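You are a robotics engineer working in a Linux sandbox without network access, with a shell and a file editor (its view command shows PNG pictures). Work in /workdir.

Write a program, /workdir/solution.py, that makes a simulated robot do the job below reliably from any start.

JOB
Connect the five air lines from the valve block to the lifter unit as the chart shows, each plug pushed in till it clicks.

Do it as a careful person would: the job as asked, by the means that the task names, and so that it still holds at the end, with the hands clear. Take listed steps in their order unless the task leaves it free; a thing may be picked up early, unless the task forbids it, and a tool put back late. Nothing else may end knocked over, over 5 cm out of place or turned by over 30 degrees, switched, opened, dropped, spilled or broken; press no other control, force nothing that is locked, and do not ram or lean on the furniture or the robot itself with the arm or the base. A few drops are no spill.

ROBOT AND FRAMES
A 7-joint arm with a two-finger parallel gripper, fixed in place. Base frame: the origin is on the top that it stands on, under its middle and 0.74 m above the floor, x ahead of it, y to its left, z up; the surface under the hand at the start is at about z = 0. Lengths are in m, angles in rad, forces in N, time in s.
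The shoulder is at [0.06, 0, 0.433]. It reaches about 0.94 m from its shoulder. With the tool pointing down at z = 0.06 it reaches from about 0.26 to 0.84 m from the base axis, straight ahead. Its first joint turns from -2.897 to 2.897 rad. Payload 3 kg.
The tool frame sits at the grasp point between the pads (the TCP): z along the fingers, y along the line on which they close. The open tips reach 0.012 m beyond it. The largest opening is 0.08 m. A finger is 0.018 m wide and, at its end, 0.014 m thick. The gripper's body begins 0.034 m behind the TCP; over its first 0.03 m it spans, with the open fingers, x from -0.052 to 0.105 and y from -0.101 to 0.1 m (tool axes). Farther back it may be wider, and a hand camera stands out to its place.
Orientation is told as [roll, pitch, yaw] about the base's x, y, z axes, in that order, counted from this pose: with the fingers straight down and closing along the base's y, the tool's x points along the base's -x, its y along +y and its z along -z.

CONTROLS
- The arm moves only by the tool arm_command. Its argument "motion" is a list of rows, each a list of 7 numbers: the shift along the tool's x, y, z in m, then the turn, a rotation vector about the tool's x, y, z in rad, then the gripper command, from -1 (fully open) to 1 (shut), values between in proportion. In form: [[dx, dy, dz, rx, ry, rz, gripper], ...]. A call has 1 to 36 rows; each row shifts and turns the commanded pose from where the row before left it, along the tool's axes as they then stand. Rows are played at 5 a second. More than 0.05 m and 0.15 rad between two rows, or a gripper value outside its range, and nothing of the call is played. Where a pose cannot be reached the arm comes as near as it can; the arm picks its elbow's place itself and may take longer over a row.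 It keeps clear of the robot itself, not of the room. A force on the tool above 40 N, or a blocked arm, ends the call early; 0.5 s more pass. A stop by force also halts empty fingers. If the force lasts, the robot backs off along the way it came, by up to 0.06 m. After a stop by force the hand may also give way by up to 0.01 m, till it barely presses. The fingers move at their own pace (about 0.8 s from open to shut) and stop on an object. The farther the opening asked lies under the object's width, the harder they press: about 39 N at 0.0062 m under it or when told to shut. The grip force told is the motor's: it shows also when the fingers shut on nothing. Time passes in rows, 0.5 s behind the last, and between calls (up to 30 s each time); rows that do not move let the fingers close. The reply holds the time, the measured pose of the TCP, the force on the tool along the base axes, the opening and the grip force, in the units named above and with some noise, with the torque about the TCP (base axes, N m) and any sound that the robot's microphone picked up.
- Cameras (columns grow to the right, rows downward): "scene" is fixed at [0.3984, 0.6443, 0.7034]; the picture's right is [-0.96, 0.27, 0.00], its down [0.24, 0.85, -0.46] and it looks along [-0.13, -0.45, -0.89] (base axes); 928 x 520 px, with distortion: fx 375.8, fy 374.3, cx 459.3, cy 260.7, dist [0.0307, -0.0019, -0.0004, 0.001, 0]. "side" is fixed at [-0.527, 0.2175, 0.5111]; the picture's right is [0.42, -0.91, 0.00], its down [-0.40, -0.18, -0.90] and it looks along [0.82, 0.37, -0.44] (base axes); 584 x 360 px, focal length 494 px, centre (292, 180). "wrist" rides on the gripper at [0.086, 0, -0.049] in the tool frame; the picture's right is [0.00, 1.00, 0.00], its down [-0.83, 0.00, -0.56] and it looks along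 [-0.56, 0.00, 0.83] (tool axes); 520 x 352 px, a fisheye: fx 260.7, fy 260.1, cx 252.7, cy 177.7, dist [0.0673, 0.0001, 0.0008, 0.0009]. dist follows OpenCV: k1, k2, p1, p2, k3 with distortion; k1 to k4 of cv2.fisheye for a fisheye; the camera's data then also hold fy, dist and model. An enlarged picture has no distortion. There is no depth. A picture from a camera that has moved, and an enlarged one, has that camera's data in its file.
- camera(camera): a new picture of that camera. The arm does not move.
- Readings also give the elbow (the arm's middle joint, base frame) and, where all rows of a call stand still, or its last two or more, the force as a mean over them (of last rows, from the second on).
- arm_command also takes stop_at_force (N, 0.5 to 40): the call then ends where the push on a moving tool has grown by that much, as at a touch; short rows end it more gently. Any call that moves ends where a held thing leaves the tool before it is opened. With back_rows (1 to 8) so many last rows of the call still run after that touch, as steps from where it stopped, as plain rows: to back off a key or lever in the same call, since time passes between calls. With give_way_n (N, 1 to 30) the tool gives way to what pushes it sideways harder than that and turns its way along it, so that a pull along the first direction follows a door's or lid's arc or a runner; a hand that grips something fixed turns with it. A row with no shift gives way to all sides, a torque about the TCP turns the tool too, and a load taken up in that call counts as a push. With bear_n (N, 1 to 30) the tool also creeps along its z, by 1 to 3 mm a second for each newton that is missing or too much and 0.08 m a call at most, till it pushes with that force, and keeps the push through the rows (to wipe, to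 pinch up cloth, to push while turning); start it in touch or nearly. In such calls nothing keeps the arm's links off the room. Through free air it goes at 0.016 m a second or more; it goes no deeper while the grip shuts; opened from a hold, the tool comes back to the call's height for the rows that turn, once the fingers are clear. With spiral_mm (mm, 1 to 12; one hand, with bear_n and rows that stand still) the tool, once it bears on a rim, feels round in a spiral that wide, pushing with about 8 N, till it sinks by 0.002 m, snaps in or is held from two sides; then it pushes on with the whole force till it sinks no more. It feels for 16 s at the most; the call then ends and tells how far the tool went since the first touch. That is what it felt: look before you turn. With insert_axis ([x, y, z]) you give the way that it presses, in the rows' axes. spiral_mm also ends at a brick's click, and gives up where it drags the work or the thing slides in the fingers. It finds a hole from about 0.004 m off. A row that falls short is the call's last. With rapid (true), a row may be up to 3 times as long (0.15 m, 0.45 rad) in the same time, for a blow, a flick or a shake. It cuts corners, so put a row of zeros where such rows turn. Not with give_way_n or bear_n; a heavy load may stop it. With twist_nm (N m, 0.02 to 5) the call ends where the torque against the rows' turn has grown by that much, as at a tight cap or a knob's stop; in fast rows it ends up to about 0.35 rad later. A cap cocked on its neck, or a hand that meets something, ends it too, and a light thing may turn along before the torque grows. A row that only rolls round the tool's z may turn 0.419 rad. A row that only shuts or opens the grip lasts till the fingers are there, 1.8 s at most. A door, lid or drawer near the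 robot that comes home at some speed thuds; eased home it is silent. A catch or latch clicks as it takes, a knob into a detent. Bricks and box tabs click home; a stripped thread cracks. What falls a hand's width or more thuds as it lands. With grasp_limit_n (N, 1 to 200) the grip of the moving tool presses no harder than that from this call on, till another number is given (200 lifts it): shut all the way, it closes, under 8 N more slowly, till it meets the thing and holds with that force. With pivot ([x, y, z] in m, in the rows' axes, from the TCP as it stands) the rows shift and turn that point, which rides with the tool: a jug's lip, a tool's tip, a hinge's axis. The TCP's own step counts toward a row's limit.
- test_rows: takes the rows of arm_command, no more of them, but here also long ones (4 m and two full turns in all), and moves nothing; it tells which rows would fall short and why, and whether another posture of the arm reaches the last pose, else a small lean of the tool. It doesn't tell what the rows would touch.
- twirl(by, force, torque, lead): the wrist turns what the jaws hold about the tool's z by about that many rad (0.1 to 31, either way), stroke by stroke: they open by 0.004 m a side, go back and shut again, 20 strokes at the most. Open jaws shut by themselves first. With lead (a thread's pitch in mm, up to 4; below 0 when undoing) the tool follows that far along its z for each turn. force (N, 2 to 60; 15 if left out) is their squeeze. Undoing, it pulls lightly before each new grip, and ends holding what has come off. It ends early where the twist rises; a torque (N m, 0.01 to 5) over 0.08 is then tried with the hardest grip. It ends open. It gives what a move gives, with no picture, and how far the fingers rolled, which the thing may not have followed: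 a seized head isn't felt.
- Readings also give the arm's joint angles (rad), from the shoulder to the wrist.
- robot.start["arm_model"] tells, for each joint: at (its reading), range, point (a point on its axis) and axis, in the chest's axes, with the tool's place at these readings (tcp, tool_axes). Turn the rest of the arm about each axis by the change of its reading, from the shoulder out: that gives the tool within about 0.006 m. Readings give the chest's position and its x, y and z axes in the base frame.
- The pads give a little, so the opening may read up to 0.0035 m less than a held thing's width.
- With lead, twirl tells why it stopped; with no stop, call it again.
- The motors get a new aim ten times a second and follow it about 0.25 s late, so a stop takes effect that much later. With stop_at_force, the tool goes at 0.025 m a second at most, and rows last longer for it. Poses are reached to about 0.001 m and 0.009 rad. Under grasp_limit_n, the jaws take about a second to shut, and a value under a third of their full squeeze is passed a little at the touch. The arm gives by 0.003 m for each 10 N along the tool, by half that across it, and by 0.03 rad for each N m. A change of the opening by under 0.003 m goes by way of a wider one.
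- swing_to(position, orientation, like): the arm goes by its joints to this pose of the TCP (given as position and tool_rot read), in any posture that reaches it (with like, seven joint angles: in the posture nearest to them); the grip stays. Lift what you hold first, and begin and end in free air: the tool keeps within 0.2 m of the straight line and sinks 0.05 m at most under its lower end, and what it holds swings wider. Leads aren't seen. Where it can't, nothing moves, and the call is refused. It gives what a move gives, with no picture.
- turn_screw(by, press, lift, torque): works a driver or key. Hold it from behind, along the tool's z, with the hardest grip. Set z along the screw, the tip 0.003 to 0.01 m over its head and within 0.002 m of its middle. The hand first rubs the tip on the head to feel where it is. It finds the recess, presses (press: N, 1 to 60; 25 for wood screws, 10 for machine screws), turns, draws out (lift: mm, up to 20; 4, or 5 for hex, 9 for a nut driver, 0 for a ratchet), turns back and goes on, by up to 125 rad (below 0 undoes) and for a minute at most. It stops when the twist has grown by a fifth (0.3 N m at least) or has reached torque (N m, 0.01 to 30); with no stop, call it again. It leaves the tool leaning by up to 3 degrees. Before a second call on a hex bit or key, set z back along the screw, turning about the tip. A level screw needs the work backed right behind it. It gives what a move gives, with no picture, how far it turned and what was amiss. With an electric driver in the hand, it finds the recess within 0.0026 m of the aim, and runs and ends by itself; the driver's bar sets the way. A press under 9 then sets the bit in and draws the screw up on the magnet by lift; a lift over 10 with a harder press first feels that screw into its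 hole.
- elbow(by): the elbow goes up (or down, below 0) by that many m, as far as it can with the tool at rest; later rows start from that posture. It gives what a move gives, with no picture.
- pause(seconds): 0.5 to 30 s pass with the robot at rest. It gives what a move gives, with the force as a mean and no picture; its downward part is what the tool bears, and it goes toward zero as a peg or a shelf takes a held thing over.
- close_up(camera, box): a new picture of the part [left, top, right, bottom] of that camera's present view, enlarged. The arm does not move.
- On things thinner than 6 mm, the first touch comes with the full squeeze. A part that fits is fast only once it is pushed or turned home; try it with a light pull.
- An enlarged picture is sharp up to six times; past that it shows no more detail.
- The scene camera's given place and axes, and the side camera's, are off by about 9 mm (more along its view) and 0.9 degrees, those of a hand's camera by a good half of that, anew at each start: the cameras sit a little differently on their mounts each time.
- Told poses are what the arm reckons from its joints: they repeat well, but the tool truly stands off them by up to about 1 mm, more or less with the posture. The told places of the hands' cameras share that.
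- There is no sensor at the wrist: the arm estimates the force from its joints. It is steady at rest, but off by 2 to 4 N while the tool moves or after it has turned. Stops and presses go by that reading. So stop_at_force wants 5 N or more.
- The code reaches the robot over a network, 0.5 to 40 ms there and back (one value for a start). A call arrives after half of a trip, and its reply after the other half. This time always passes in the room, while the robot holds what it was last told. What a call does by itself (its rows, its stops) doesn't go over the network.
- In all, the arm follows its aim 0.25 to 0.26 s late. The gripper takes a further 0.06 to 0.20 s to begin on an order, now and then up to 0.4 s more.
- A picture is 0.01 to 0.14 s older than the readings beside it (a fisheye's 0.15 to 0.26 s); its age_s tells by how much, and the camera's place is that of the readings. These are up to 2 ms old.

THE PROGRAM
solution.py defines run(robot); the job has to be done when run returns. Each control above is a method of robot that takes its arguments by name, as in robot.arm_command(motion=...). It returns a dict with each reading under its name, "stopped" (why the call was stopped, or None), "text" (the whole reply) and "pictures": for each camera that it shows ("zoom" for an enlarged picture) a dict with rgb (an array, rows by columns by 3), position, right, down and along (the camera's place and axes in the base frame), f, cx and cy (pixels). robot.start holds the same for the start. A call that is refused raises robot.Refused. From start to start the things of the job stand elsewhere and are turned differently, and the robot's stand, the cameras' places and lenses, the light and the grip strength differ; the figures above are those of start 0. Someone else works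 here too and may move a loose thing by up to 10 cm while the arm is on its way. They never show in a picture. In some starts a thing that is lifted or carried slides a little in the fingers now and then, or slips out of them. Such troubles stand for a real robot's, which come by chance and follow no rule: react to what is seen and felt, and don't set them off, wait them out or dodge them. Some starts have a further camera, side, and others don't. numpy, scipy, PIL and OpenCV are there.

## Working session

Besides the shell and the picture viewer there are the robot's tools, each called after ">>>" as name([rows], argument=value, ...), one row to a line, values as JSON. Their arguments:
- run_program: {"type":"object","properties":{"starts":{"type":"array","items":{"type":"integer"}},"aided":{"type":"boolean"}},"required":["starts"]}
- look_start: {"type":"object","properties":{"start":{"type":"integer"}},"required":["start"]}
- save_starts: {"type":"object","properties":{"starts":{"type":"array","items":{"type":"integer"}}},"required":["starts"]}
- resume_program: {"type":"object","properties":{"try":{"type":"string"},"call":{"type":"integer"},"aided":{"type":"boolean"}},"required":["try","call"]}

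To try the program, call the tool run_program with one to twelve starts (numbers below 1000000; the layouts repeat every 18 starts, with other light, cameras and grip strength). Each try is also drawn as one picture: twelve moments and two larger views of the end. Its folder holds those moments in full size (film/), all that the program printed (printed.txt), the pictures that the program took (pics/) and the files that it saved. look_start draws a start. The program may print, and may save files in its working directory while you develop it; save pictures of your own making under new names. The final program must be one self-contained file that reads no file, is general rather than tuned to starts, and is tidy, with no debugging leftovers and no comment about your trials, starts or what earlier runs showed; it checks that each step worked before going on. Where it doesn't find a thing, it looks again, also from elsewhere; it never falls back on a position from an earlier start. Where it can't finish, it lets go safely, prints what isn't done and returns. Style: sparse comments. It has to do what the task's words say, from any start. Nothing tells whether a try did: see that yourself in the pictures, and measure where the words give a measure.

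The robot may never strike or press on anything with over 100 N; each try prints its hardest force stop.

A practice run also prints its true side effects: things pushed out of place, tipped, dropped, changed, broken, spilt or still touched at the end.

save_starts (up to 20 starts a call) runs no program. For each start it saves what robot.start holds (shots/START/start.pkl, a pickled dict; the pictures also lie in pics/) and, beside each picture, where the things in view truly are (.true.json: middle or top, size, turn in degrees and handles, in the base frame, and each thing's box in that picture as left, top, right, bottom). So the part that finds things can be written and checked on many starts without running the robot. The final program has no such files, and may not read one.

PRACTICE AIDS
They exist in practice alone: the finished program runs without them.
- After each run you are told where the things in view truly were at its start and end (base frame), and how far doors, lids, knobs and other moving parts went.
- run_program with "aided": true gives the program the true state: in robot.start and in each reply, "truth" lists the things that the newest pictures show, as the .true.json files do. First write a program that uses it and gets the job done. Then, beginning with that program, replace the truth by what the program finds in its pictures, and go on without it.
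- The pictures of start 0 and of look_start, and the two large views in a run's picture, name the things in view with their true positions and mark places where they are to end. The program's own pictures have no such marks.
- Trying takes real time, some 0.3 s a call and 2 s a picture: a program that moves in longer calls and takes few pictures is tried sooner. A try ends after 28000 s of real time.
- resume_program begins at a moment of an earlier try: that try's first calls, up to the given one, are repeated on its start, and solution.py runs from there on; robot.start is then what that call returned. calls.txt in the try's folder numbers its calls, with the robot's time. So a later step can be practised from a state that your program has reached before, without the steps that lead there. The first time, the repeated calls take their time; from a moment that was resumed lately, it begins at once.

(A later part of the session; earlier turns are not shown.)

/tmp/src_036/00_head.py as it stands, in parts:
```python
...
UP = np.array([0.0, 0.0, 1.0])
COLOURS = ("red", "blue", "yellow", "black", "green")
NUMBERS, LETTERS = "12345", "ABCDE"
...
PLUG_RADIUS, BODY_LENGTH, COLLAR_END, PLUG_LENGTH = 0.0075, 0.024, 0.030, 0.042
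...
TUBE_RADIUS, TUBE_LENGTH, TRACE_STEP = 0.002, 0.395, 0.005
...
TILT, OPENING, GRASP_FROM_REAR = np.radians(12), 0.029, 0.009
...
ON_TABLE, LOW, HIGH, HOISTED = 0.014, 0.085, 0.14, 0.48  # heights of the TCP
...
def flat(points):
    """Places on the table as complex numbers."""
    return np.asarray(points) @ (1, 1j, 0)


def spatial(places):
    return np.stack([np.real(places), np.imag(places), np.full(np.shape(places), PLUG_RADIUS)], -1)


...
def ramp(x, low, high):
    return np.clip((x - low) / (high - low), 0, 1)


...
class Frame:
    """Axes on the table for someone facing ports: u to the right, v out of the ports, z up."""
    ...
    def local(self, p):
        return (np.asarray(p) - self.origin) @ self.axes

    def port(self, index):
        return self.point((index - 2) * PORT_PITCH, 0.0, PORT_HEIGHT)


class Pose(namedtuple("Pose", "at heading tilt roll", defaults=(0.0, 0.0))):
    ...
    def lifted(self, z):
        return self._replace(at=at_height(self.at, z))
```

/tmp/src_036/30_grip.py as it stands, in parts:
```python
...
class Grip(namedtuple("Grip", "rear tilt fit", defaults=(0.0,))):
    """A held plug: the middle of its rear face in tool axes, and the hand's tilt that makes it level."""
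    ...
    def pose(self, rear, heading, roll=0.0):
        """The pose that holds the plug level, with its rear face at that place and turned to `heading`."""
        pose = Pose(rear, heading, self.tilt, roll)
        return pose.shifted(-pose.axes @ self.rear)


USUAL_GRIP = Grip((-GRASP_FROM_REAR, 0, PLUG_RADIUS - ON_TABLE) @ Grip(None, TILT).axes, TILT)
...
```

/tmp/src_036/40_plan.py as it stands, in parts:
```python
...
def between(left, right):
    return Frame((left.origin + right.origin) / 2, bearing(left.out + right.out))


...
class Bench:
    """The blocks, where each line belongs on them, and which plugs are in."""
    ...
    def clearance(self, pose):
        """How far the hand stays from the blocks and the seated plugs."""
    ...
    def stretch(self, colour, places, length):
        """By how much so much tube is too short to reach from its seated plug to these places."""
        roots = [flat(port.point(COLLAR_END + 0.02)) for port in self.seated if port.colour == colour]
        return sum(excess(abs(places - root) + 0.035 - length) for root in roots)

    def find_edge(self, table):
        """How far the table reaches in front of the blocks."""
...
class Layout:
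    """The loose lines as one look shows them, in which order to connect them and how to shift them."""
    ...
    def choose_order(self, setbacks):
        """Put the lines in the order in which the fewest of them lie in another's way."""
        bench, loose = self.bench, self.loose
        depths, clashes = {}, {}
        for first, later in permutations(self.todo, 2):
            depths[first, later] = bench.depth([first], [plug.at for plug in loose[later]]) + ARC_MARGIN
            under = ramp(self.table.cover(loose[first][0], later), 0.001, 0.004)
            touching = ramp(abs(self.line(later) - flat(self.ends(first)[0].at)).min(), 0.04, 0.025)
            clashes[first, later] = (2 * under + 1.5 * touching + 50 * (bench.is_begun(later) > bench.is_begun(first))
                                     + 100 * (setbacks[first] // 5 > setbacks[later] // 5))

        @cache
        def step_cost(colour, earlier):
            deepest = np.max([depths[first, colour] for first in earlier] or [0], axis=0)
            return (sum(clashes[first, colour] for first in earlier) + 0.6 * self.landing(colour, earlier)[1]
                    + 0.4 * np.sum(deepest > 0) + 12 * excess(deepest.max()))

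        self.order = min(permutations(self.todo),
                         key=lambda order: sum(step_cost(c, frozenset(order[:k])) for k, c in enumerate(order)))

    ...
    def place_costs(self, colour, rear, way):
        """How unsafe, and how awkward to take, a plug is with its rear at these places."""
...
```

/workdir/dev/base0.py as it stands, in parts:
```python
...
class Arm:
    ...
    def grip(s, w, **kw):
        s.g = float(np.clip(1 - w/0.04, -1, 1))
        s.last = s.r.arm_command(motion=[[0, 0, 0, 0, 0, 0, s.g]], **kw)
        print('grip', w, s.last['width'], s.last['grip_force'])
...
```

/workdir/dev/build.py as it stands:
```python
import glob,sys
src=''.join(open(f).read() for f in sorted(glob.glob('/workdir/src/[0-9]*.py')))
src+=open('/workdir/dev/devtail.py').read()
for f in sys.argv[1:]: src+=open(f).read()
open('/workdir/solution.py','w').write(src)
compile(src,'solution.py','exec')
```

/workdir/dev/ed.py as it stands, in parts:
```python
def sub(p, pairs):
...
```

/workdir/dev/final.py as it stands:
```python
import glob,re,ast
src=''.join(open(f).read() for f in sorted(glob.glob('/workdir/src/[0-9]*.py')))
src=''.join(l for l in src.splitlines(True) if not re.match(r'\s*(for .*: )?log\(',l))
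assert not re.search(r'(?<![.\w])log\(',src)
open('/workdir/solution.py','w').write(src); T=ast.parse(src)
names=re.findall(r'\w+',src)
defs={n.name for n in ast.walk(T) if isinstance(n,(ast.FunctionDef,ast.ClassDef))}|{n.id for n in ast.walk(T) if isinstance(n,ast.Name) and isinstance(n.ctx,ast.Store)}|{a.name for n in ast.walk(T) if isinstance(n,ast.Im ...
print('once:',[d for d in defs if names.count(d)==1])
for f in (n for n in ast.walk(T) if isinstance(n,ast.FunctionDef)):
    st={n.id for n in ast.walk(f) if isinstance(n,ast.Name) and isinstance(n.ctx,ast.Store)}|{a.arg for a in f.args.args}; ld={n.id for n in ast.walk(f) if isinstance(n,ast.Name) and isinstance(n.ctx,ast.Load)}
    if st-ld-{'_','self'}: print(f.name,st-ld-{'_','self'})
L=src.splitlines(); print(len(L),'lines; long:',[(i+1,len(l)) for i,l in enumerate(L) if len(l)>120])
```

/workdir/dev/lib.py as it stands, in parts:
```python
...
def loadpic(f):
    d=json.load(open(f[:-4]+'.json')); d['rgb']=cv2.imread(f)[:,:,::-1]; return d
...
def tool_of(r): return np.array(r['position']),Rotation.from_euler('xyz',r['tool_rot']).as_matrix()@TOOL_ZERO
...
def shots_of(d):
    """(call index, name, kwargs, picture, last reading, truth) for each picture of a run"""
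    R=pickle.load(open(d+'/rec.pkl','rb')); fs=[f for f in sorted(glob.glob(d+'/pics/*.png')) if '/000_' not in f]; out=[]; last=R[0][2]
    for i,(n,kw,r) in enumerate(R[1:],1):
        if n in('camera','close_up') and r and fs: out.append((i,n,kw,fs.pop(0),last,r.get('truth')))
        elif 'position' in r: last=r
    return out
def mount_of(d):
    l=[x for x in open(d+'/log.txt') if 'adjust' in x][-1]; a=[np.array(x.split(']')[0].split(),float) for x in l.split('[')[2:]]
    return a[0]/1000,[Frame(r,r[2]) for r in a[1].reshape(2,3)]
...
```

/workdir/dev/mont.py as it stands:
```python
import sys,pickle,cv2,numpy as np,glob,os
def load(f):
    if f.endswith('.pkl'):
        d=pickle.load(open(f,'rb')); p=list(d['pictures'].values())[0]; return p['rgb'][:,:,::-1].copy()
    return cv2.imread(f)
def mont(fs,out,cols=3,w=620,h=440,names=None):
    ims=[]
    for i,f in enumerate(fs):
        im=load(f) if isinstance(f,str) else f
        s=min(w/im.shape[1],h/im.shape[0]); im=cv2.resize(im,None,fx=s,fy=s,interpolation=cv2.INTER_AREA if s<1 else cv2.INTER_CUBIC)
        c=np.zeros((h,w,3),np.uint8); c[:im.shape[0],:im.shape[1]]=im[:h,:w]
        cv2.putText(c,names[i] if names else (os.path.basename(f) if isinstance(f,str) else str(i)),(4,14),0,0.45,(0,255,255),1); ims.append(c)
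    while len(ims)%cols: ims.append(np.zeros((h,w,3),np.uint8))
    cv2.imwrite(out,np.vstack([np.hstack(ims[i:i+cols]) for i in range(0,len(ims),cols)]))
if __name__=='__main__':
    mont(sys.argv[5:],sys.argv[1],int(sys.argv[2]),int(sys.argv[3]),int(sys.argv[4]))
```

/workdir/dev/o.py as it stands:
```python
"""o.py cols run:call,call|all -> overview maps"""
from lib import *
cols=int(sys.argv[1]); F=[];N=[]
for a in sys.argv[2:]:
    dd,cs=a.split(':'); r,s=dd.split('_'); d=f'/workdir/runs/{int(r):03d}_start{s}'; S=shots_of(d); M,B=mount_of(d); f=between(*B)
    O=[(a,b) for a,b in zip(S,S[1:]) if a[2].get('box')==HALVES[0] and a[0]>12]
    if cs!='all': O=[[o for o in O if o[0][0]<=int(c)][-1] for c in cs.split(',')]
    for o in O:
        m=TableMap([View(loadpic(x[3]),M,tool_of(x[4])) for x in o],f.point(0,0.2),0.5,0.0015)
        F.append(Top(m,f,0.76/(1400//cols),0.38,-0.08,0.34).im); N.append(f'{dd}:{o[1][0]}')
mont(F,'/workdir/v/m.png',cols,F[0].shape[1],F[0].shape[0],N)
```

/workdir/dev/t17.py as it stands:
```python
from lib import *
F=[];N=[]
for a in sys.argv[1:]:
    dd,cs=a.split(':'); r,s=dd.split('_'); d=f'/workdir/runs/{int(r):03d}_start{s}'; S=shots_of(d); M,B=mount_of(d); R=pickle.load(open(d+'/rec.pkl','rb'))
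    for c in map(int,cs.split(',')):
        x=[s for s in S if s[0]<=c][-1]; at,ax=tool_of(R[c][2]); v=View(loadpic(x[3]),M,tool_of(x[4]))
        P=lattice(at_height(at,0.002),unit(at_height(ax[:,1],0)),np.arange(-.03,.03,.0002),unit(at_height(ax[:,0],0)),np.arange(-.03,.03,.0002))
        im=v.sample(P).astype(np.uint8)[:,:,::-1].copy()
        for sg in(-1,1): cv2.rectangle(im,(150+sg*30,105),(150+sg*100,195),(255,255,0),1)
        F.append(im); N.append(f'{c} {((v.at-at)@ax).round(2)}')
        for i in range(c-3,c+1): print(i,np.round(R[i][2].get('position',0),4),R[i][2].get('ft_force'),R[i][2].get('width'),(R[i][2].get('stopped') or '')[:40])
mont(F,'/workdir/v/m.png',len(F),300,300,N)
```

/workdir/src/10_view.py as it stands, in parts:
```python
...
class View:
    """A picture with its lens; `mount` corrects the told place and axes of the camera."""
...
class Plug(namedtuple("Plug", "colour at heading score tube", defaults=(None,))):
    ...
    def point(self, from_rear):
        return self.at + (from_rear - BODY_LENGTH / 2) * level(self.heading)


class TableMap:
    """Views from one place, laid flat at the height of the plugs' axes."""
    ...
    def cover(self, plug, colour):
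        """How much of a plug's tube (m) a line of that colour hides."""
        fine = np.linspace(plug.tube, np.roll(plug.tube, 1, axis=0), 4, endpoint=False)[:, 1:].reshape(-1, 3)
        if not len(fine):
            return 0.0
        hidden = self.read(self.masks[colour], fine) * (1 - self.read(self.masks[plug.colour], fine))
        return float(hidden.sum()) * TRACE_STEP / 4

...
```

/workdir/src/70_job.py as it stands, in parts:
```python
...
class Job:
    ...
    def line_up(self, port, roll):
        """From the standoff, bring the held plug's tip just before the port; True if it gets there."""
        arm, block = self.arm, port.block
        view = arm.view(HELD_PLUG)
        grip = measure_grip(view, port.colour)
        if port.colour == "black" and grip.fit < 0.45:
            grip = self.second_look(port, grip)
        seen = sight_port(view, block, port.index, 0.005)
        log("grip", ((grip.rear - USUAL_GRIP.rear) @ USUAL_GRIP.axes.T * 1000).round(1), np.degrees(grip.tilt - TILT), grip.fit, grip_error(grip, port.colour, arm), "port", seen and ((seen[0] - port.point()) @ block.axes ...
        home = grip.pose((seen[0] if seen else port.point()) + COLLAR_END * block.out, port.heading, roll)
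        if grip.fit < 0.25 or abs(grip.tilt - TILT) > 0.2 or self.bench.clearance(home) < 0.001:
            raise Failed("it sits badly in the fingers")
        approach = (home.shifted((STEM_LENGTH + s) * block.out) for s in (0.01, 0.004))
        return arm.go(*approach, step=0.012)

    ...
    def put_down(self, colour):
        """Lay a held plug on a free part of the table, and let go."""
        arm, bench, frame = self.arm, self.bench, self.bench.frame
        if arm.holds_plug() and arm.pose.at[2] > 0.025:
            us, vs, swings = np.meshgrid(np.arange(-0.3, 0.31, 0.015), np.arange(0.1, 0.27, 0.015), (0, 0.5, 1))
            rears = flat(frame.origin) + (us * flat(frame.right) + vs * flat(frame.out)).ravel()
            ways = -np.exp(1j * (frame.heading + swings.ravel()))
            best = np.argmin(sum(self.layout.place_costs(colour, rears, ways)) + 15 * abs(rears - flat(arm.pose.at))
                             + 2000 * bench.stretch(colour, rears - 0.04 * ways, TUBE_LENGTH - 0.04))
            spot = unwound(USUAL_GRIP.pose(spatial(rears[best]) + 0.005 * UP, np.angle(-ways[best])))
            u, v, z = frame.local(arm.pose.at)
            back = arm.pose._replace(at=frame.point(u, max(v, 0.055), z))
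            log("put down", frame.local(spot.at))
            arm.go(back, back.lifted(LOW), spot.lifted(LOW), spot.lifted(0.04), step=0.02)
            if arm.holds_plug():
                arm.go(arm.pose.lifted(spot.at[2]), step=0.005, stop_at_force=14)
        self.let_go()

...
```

View /workdir/v/m.png

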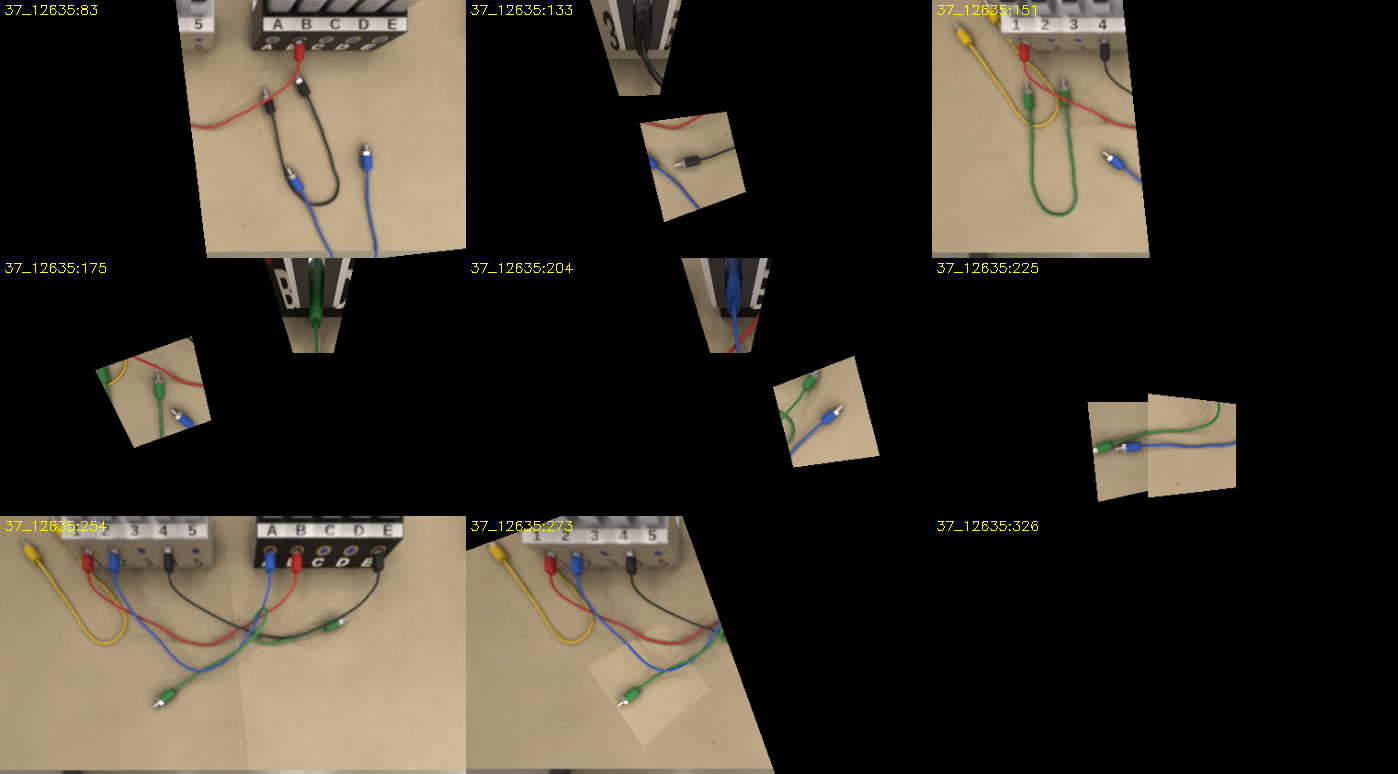

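```bash
cd /workdir; ls runs/037_start12635/pics | grep png | head -60 | tr '\n' ' '; ls runs/037_start12635/pics | grep -c png; grep -c "close_up\|camera" runs/037_start12635/calls.txt; head -30 runs/037_start12635/calls.txt | cut -c1-100
```

```text
000_scene.png 000_side.png 000_wrist.png 002_zoom.png 003_zoom.png 006_zoom.png 007_zoom.png 008_zoom.png 010_zoom.png 012_zoom.png 015_zoom.png 017_zoom.png 020_wrist.png 021_zoom.png 024_zoom.png 025_zoom.png 029_zoom.png 030_zoom.png 034_zoom.png 049_zoom.png 061_zoom.png 062_zoom.png 066_zoom.png 067_zoom.png 070_zoom.png 071_zoom.png 074_zoom.png 083_zoom.png 095_zoom.png 096_zoom.png 099_zoom.png 1000_zoom.png 1002_zoom.png 100_zoom.png 1014_zoom.png 1016_zoom.png 103_zoom.png 114_zoom.png 126_zoom.png 127_zoom.png 130_zoom.png 131_zoom.png 133_zoom.png 141_zoom.png 153_zoom.png 154_zoom.png 157_zoom.png 158_zoom.png 161_zoom.png 173_zoom.png 174_zoom.png 177_zoom.png 178_zoom.png 180_zoom.png 191_zoom.png 200_zoom.png 201_zoom.png 204_zoom.png 205_zoom.png 208_zoom.png 251
248
1 4.1 s arm_command
2 4.1 s close_up
3 4.1 s close_up
4 6.8 s arm_command
5 6.8 s close_up
6 6.8 s close_up
7 6.8 s close_up
8 9.3 s arm_command
9 9.3 s close_up
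10 11.8 s arm_command
11 11.8 s close_up
12 14.3 s arm_command
13 14.3 s close_up
14 16.9 s arm_command
15 16.9 s close_up
16 19.9 s arm_command
17 20.0 s camera
18 20.0 s close_up
19 21.9 s arm_command
20 24.4 s swing_to
21 24.4 s close_up
22 24.4 s close_up
23 26.8 s arm_command
24 27.8 s swing_to
25 27.8 s close_up
26 27.8 s close_up
27 36.6 s arm_command
28 37.5 s arm_command
29 37.6 s close_up
30 37.7 s test_rows
```

```bash
cd /workdir/dev; sed -i "s#for f in sorted(glob.glob(d+'/pics/\*.png')) if#for f in sorted(glob.glob(d+'/pics/*.png'),key=lambda f:int(os.path.basename(f).split('_')[0])) if#" lib.py; python o.py 3 37_12635:83,133,151,175,204,225,254,273,326
```

```text
(no output)
```

View /workdir/v/m.png

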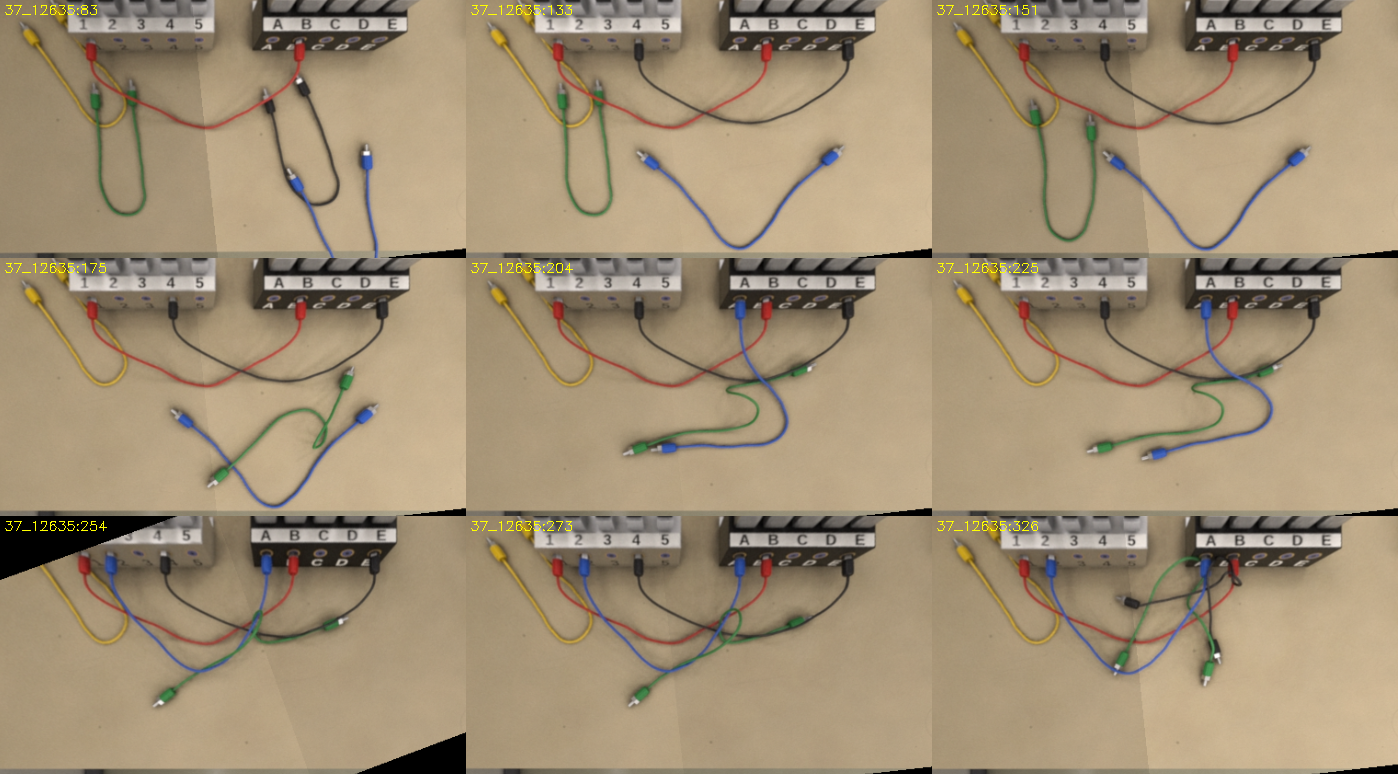

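```bash
cd /workdir; cat dev/r.py; python dev/r.py 037_start12635 274-300; grep "^\[\(17[0-5]\|27[0-9]\|28[0-9]\) " runs/037_start12635/log.txt | cut -c1-150
```

```text
import sys,pickle,numpy as np
np.set_printoptions(precision=4,suppress=True,linewidth=200)
R=pickle.load(open('/workdir/runs/'+sys.argv[1]+'/rec.pkl','rb'))
for a in sys.argv[2:]:
    lo,hi=(a.split('-')*2)[:2] if '-' in a else (a,a)
    for i in range(int(lo),int(hi)+1):
        n,kw,r=R[i]
        if 'position' in r: print(i,n[:5],len(kw.get('motion',[])),{k:v for k,v in kw.items() if k not in('motion','insert_axis')},r['time'],r['position'],r['tool_rot'],r.get('mean force',r['ft_force']),r['moment'],r['width'],(r['stopped'] or '')[:40],r.get('heard',''))
        else: print(i,n)
274 arm_c 36 {} 412.3 [0.3419, 0.3105, 0.1801] [0.005, 0.265, -3.11] [-0.2, -4.1, -2.2] [0.69, -0.32, 0.21] 0.0288  
275 arm_c 2 {} 413.2 [0.3415, 0.3107, 0.1798] [0.004, 0.264, -3.113] [-0.48, -4.11, -2.11] [0.65, -0.33, 0.19] 0.0288  
276 close_up
277 test_rows
278 arm_c 9 {} 415.7 [0.3979, 0.3002, 0.0381] [0.07, -0.213, -2.623] [-1.2, -4.8, -2.4] [0.75, -0.21, -0.03] 0.0328  
279 arm_c 7 {'stop_at_force': 14} 417.6 [0.3975, 0.3005, 0.0159] [0.07, -0.211, -2.623] [1.0, -0.1, 1.5] [-0.19, 0.08, -0.05] 0.0328  
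280 arm_c 1 {} 418.3 [0.3975, 0.3004, 0.0164] [0.07, -0.211, -2.623] [1.8, 0.5, 0.2] [-0.23, 0.12, -0.13] 0.0328  
281 arm_c 3 {} 419.8 [0.3974, 0.3003, 0.016] [0.07, -0.211, -2.623] [1.45, 0.61, 0.39] [-0.27, 0.05, -0.11] 0.0137  
282 arm_c 20 {'stop_at_force': 10} 426.3 [0.4596, 0.3184, 0.1284] [0.077, -0.218, -2.623] [-0.6, -3.4, -4.1] [0.12, -0.21, -0.01] 0.0137 stopped in row 6: the force on the tool  
283 arm_c 36 {} 432.3 [0.462, 0.3411, 0.0782] [0.028, -0.206, 0.843] [4.8, -1.1, -0.4] [-0.31, -0.1, 0.18] 0.0137 stopped in row 28: the force on the tool pop
284 arm_c 12 {'stop_at_force': 14} 435.2 [0.4612, 0.341, 0.0205] [0.026, -0.206, 0.841] [6.6, -2.4, 2.9] [-0.28, -0.03, 0.15] 0.0137  
285 arm_c 3 {} 437.6 [0.4637, 0.3409, 0.0213] [0.023, -0.213, 0.84] [2.79, -0.75, 1.22] [-0.04, 0.16, 0.17] 0.0218  
286 arm_c 1 {} 438.3 [0.4595, 0.3415, 0.0368] [0.028, -0.204, 0.838] [5.2, -1.5, -0.5] [-0.09, 0.24, 0.06] 0.0218  
287 arm_c 4 {} 440.6 [0.4583, 0.3421, 0.0843] [0.028, -0.203, 0.839] [1.9, -0.2, -0.8] [-0.19, 0.23, 0.19] 0.0446  
288 arm_c 23 {} 442.1 [0.4731, 0.3303, 0.1417] [0.028, -0.173, 0.689] [0.4, 0.8, 0.2] [-0.12, -0.14, 0.04] 0.032 stopped in row 5: the held thing left th 
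289 close_up
290 arm_c 19 {} 444.3 [0.4611, 0.26, 0.1605] [0.042, -0.021, -0.183] [-0.6, 2.1, 1.4] [-0.36, -0.06, -0.08] 0.0286 stopped in row 9: the force on the tool  pop
291 close_up
292 arm_c 13 {} 447.4 [0.4546, 0.226, 0.1397] [-0.006, -0.208, -1.574] [-0.17, 4.54, 4.89] [-0.8, 0.08, 0.26] 0.029  
293 test_rows
294 arm_c 4 {} 448.7 [0.4544, 0.2262, 0.0675] [-0.006, -0.21, -1.574] [-1.2, 5.0, 5.8] [-0.82, -0.05, 0.21] 0.0248  
295 arm_c 8 {'stop_at_force': 14} 450.8 [0.4547, 0.228, 0.0496] [-0.002, -0.204, -1.572] [0.7, 4.3, 7.4] [-0.17, 0.16, -0.1] 0.025  
296 arm_c 3 {} 452.8 [0.4546, 0.2291, 0.0483] [-0.005, -0.206, -1.571] [1.3, 5.73, 4.83] [-0.07, 0.21, -0.1] 0.0171  
297 arm_c 12 {} 453.7 [0.4542, 0.2345, 0.0496] [0.023, -0.193, -1.569] [-2.8, 1.2, 1.3] [0.24, 0.01, -0.26] 0.0149 stopped in row 2: the force on the tool  
298 arm_c 7 {'stop_at_force': 14} 454.9 [0.455, 0.2388, 0.0472] [0.028, -0.19, -1.567] [-1.5, 9.2, 4.5] [-0.15, 0.18, 0.02] 0.0148 stopped in row 4: the force on the tool  
299 arm_c 3 {} 456.8 [0.4553, 0.2388, 0.0475] [0.025, -0.192, -1.569] [-0.07, 1.41, 1.11] [-0.19, 0.08, 0.03] 0.0238  
300 arm_c 1 {} 457.5 [0.4555, 0.2332, 0.064] [0.023, -0.194, -1.569] [0.8, 1.8, -0.8] [-0.36, 0.28, 0.05] 0.0238  
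[171 258s]   plug blue [-0.078  0.185] 51.96 0.8833 80
[171 258s]   plug blue [0.212 0.178] -49.72 0.8763 80
[171 258s]   plug yellow [-0.326 -0.018] 36.73 0.7059 70
[171 258s]   plug green [-0.019  0.272] 132 0.8694 51
[171 258s]   plug green [0.181 0.123] -26.87 0.7251 74
[171 258s] MISSING plugs
[172 260s] soar [0.42 0.28 0.02 1.97 0.36 0.83 1.67]
[173 261s]      [0.24 0.29 0.21 1.97 0.29 0.81 1.72]
[175 261s]   plug blue [-0.078  0.185] 51.87 0.9183 80
[175 261s]   plug blue [0.212 0.179] -49.6 0.8564 80
[175 261s]   plug yellow [-0.325 -0.017] 36.33 0.785 67
[175 261s]   plug yellow [-0.277 -0.052] 31.37 0.5581 80
[175 261s]   plug green [-0.019  0.272] 132 0.8768 52
[175 261s]   plug green [0.183 0.123] -23.34 0.7747 73
[175 261s] ===== order blue yellow green
[175 261s] connect blue A
[270 403s] soar [0.42 0.28 0.02 1.96 0.35 0.84 1.67]
[271 404s]      [0.28 0.29 0.17 1.97 0.3  0.82 1.7 ]
[273 404s]   plug yellow [-0.327 -0.018] 36.38 0.7956 67
[273 404s]   plug yellow [-0.279 -0.053] 32.46 0.578 80
[273 404s]   plug green [-0.093  0.208] 132.1 0.8208 42
[273 404s]   plug green [0.155 0.094] -68.05 0.7 56
[273 404s] ===== order green yellow
[273 404s] connect green C
[273 404s] BLOCKED its plug lies under a connected line
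[273 404s] BLOCKED its plug lies under a connected line
[277 413s] grasp 0.7237  cost 16.86 [349.  -4.] 0.033 84.52
[281 420s] took 0.0137 -0.4213 2.79 0.513
[281 420s] landing [-0.08  0.23  0.  ] 0.1172
[282 426s]    > stopped in row 6: the force on the tool changed by as much as was asked
[282 426s] FAILED green it was stopped on its way
[282 426s] put down [0.082 0.17  0.019]
[283 432s]    > heard: pop | stopped in row 28: the force on the tool passed its limit at 44 N (the readings are from after the stop)
[288 442s]    > stopped in row 5: the held thing left the tool
[289 442s]   seat 1.9 4:0.0
```

```bash
cd /workdir/dev; cat > t19.py <<'E'
from lib import *
B=[Frame(np.array([0.685,0.205,0]),np.pi/2),Frame(np.array([0.415,0.205,0]),np.pi/2)]
b=Bench(B,[NUMBERS,LETTERS],dict(zip(COLOURS,['1B','2A','3D','4E','5C'])))
p=b.ports[7]
for d,t in [((0,0,0),0),((2,0,0),0),((-1.4,.3,-1),-4.2),((-1.3,0,-4.1),-7.5),((-.5,0,-2.5),-5.9),((.4,0,-8.3),-7.8),((-4.3,0,-1.3),-2.3),((-3.3,.7,-.6),-2.2),((3.3,1,-4.4),-11.6),((-1.2,0,-2.3),-3.7)]:
    out=[]
    for extra in (0,1,2,3,4):
        g=Grip(USUAL_GRIP.rear+np.array(d)/1000@USUAL_GRIP.axes,TILT+np.radians(t+extra))
        out.append(round(b.clearance(g.pose(p.point(COLLAR_END),p.heading))*1000,1))
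    print(d,t,np.array(out))
E
python t19.py; cd ..; grep -h " grip " runs/03[367]_*/log.txt | awk '{gsub(/[\[\]]/," "); print int($7+100.5)-100}' | sort -n | uniq -c | tr '\n' ';'
```

```text
(0, 0, 0) 0 [6.5 7.7 8.9 9.6 9.5]
(2, 0, 0) 0 [ 8.5  9.7 10.9 11.6 11.5]
(-1.4, 0.3, -1) -4.2 [0.3 1.5 2.6 3.7 4.9]
(-1.3, 0, -4.1) -7.5 [-3.5 -2.4 -1.3 -0.1  1. ]
(-0.5, 0, -2.5) -5.9 [-0.8  0.3  1.5  2.6  3.8]
(0.4, 0, -8.3) -7.8 [-2.7 -1.5 -0.3  0.9  2.1]
(-4.3, 0, -1.3) -2.3 [-0.4  0.7  1.9  3.1  4.3]
(-3.3, 0.7, -0.6) -2.2 [0.7 1.8 3.  4.2 5.4]
(3.3, 1, -4.4) -11.6 [-3.4 -2.4 -1.3 -0.2  0.9]
(-1.2, 0, -2.3) -3.7 [1.  2.2 3.3 4.5 5.7]
      1 -24;      1 -17;      1 -14;      1 -12;      1 -10;      3 -8;      2 -7;      2 -6;      4 -5;     13 -4;     17 -3;     18 -2;     30 -1;    199 0;     68 1;     11 2;      8 3;      3 4;      1 5;      1 6;      1 7;      1 8;      3 9;      1 11;      2 12;      1 14;
```

View /workdir/runs/037_start12635/film.png

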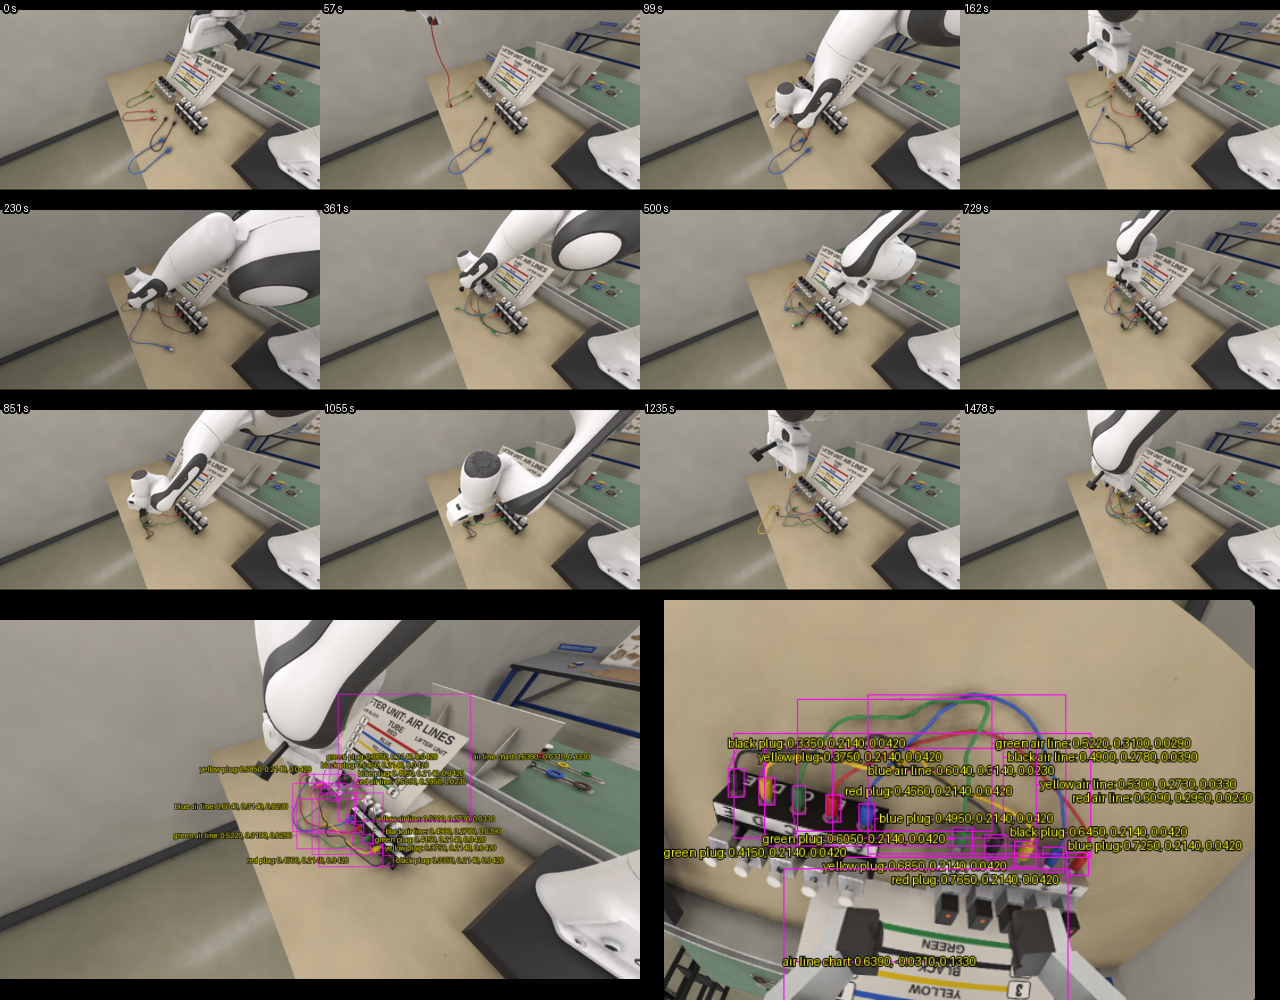

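```bash
cd /workdir; python dev/r.py 037_start12600 114-122; python dev/r.py 037_start12635 516-520 538-542 739-743 | cut -c1-170; cd dev; sed -i 's/(150+sg\*30,105),(150+sg\*100,195)/(150+sg*35,105),(150+sg*105,195)/' t17.py; python t17.py 37_12600:119 37_12635:518,540,741 >/dev/null
```

```text
114 close_up
115 test_rows
116 arm_c 25 {} 168.6 [0.2022, 0.7111, 0.1809] [0.002, 0.26, 2.258] [1.71, -1.15, -0.52] [0.28, 0.68, 0.04] 0.0286  
117 close_up
118 arm_c 7 {} 170.7 [0.2474, 0.6621, 0.0365] [0.003, -0.174, 2.262] [0.3, -0.8, -3.5] [0.46, 0.53, 0.24] 0.0134  
119 arm_c 7 {'stop_at_force': 14} 172.6 [0.2479, 0.6622, 0.0153] [-0.005, -0.175, 2.264] [-0.4, 0.0, 2.1] [0.09, 0.12, -0.24] 0.0134  
120 arm_c 1 {} 173.3 [0.2478, 0.6624, 0.0163] [-0.005, -0.176, 2.264] [-1.1, 0.4, 1.5] [-0.05, 0.02, 0.05] 0.0134  
121 arm_c 3 {} 174.6 [0.2479, 0.6622, 0.0171] [-0.005, -0.175, 2.264] [-1.03, 0.22, 2.43] [0.14, 0.01, -0.15] 0.0  
122 arm_c 3 {} 176.1 [0.248, 0.6622, 0.0171] [-0.005, -0.175, 2.264] [-0.74, -0.16, 2.25] [0.1, -0.09, -0.07] 0.008  
516 close_up
517 arm_c 7 {} 823.5 [0.551, 0.3925, 0.0351] [-0.004, 0.002, -0.403] [0.6, -0.6, 0.9] [-0.13, 0.02, 0.18] 0.0137  
518 arm_c 7 {'stop_at_force': 14} 825.4 [0.5508, 0.3931, 0.0123] [-0.002, 0.002, -0.403] [-1.0, 0.3, 0.6] [-0.09, -0.15, -0.13] 0.0137  
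519 arm_c 3 {} 826.7 [0.5508, 0.3932, 0.0122] [-0.002, 0.002, -0.403] [-1.06, 0.25, 0.96] [-0.09, -0.13, -0.12] 0.0  
520 arm_c 3 {} 828.0 [0.5508, 0.3932, 0.0122] [-0.002, 0.002, -0.403] [-0.91, 0.35, 0.89] [-0.1, -0.08, -0.18] 0.0079  
538 arm_c 7 {} 850.9 [0.5726, 0.3879, 0.0352] [0.002, 0.002, 2.374] [1.6, -2.1, -4.6] [0.77, 0.01, -0.4] 0.014  
539 arm_c 7 {'stop_at_force': 14} 852.8 [0.5723, 0.3876, 0.0129] [-0.002, 0.0, 2.374] [-0.6, -0.8, 1.2] [0.14, -0.04, 0.14] 0.014  
540 arm_c 1 {} 853.5 [0.5723, 0.3876, 0.0129] [-0.002, 0.0, 2.374] [-0.6, -0.8, 1.4] [0.14, -0.04, 0.16] 0.014  
541 arm_c 3 {} 855.0 [0.5723, 0.3876, 0.0141] [-0.002, 0.0, 2.374] [-0.85, -0.91, 0.97] [0.14, -0.08, 0.1] 0.0  
542 arm_c 3 {} 856.3 [0.5723, 0.3876, 0.014] [-0.002, 0.0, 2.374] [-0.91, -0.87, 0.93] [0.1, -0.06, 0.11] 0.0079  
739 arm_c 7 {} 1141.6 [0.5102, 0.4077, 0.0348] [-0.004, 0.0, 0.866] [0.8, -3.2, -3.7] [1.12, 0.12, 0.04] 0.0144  
740 arm_c 7 {'stop_at_force': 14} 1143.5 [0.5106, 0.4076, 0.0158] [-0.001, 0.0, 0.867] [-1.5, -2.4, 6.9] [-0.19, 0.2, 0.06] 0.0144  
741 arm_c 1 {} 1144.2 [0.5101, 0.4076, 0.0161] [-0.002, 0.0, 0.866] [0.0, 0.0, 1.4] [-0.24, 0.03, -0.02] 0.0144  
742 arm_c 3 {} 1145.7 [0.5102, 0.4076, 0.0162] [-0.002, 0.0, 0.866] [0.01, -0.21, 1.07] [-0.22, 0.01, -0.02] 0.0  
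743 arm_c 3 {} 1147.0 [0.5102, 0.4076, 0.0162] [-0.002, 0.0, 0.866] [0.23, -0.32, 1.07] [-0.23, 0.02, -0.04] 0.0079  
```

View /workdir/v/m.png

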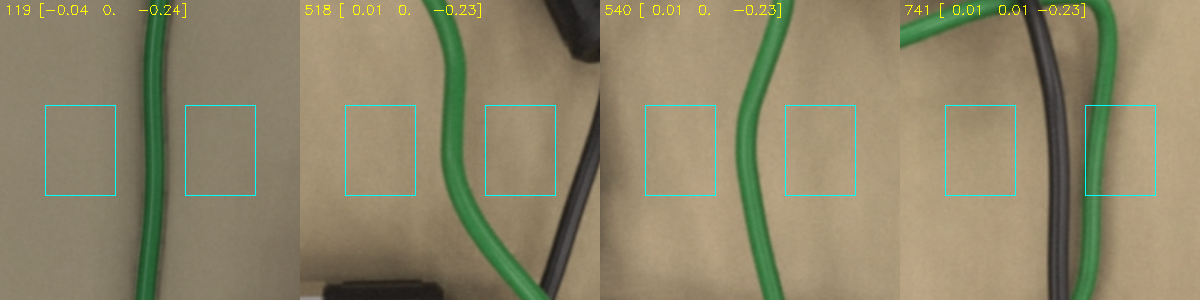

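```bash
cd /workdir/dev; python - <<'E'
from ed import sub
sub('70_job.py',[
(('            us, vs, swings = np.meshgrid(np.arange(-0.3','            u, v, z = frame.local(arm.pose.at)'),
'''            grid = np.meshgrid(np.arange(-0.3, 0.31, 0.015), np.arange(0.1, 0.27, 0.015), (0, 0.5, 1))
            us, vs, swings = (x.ravel() for x in grid)
            rears, headings = flat(frame.origin) + us * flat(frame.right) + vs * flat(frame.out), arm.pose.heading + swings
            ways = -np.exp(1j * headings)
            costs = (sum(self.layout.place_costs(colour, rears, ways)) + 15 * abs(rears - flat(arm.pose.at))
                     + 2000 * bench.stretch(colour, rears - 0.04 * ways, TUBE_LENGTH - 0.04))
            spots = (USUAL_GRIP.pose(spatial(rears[i]) + 0.005 * UP, headings[i]) for i in np.argsort(costs))
            spot = next(spot for spot in spots if bench.clearance(spot) > 0.004)
'''),
('spot.lifted(LOW), spot.lifted(0.04), step=0.02)','spot.lifted(LOW), spot.lifted(0.04), step=0.02, stop_at_force=16)'),
('''        home = grip.pose((seen[0] if seen else port.point()) + COLLAR_END * block.out, port.heading, roll)
        if grip.fit < 0.25 or abs(grip.tilt - TILT) > 0.2 or self.bench.clearance(home) < 0.001:
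''','''        rear = (seen[0] if seen else port.point()) + COLLAR_END * block.out
        homes = (grip._replace(tilt=grip.tilt + lean).pose(rear, port.heading, roll) for lean in np.radians(range(4)))
        home = next((home for home in homes if self.bench.clearance(home) > 0.001), None)
        if grip.fit < 0.25 or abs(grip.tilt - TILT) > 0.2 or home is None:
''')])
sub('70_job.py',[('''            rears, headings = flat(frame.origin) + us * flat(frame.right) + vs * flat(frame.out), arm.pose.heading + swings
            ways = -np.exp(1j * headings)
''','''            headings = arm.pose.heading + swings
            rears, ways = flat(frame.origin) + us * flat(frame.right) + vs * flat(frame.out), -np.exp(1j * headings)
''')])
sub('40_plan.py',[('''            under = ramp(self.table.cover(loose[first][0], later), 0.001, 0.004)
''','''            under = ramp(self.table.cover(loose[first][0], later), 0.001, 0.004) * (6 if setbacks[later] else 2)
'''),('(2 * under + 1.5','(under + 1.5')])
E
cat > t20.py <<'E'
from lib import *
d='/workdir/runs/037_start12635'; S=shots_of(d); M,B=mount_of(d); f=between(*B)
b=Bench(B,[NUMBERS,LETTERS],dict(zip(COLOURS,['1B','2A','3D','4E','5C']))); b.seated={p for p in b.ports if p.colour in('red','black')}
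o=[x for x in S if x[0] in(174,175)]
m=TableMap([View(loadpic(x[3]),M,tool_of(x[4])) for x in o],f.point(0,0.2),0.5,0.0013,B); b.find_edge(m)
L=Layout(b,m,0.45); print([m.cover(p,'green') for p in L.loose['blue']],[m.cover(p,'blue') for p in L.loose['green']])
for s in (Counter(),Counter(green=1)): L.choose_order(s); print(L.order)
E
python t20.py; cat xr.py; cat res.py
```

```text
[0.0028384026885032655, 0.002831225097179413] [0.0, 0.19334056854248047]
('blue', 'yellow', 'green')
('green', 'blue', 'yellow')

def _survey(self):
    r = self.arm.robot; r.start = dict(r.start, pictures=r.camera(camera="wrist")["pictures"])
    self.arm.mount = np.array([0.0053, -0.004553, -0.0036520000000000003, -0.003499, 0.0005909999999999999, 0.001638]); B = np.array([[0.685, 0.104, 1.571], [0.415, 0.104, 1.568]])
    log("adjust 0 rms mm 0 mount", self.arm.mount * 1000, B.ravel())
    self.bench = Bench([Frame(b, b[2]) for b in B], [list(NUMBERS), list(LETTERS)], {'red': ('1', 'B'), 'blue': ('2', 'A'), 'yellow': ('3', 'D'), 'black': ('4', 'E'), 'green': ('5', 'C')})
    self.bench.seated = set(self.inspect())
    for _ in range(8): self.arm.reaches(self.arm.pose)
Job.survey = _survey
_adv = Job.advance; _n = [0]
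def _advance(self, *a):
    _n[0] += 1
    if _n[0] > 0: raise Stuck("enough")
    return _adv(self, *a)
Job.advance = _advance
_s0 = Job.survey
def _s1(self):
    a = self.arm
    a.soar(unwound(Pose(np.array([0.55, 0.274, 0.34]), np.radians(96), np.radians(-9))))
    raise Stuck(open("log.txt").read())
Job.survey = _s1
"""res.py run_start [cycles] -> dev/xr.py for resume_program"""
from lib import *
r,s=sys.argv[1].split('_'); M,B=mount_of(f'/workdir/runs/{int(r):03d}_start{s}')
open('/workdir/dev/xr.py','w').write(f'''
def _survey(self):
    r = self.arm.robot; r.start = dict(r.start, pictures=r.camera(camera="wrist")["pictures"])
    self.arm.mount = np.array({M.tolist()}); B = np.array({[[*map(float,b.origin[:2]),b.heading] for b in B]})
    log("adjust 0 rms mm 0 mount", self.arm.mount * 1000, B.ravel())
    self.bench = Bench([Frame(b, b[2]) for b in B], [list(NUMBERS), list(LETTERS)], {{'red': ('1', 'B'), 'blue': ('2', 'A'), 'yellow': ('3', 'D'), 'black': ('4', 'E'), 'green': ('5', 'C')}})
    self.bench.seated = set(self.inspect())
    for _ in range(8): self.arm.reaches(self.arm.pose)
Job.survey = _survey
_adv = Job.advance; _n = [0]
def _advance(self, *a):
    _n[0] += 1
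    if _n[0] > {int((sys.argv+[99])[2])}: raise Stuck("enough")
    return _adv(self, *a)
Job.advance = _advance
''')
```

```bash
cd /workdir; python dev/final.py; python dev/build.py
```

```text
once: ['run']
1667 lines; long: []
```

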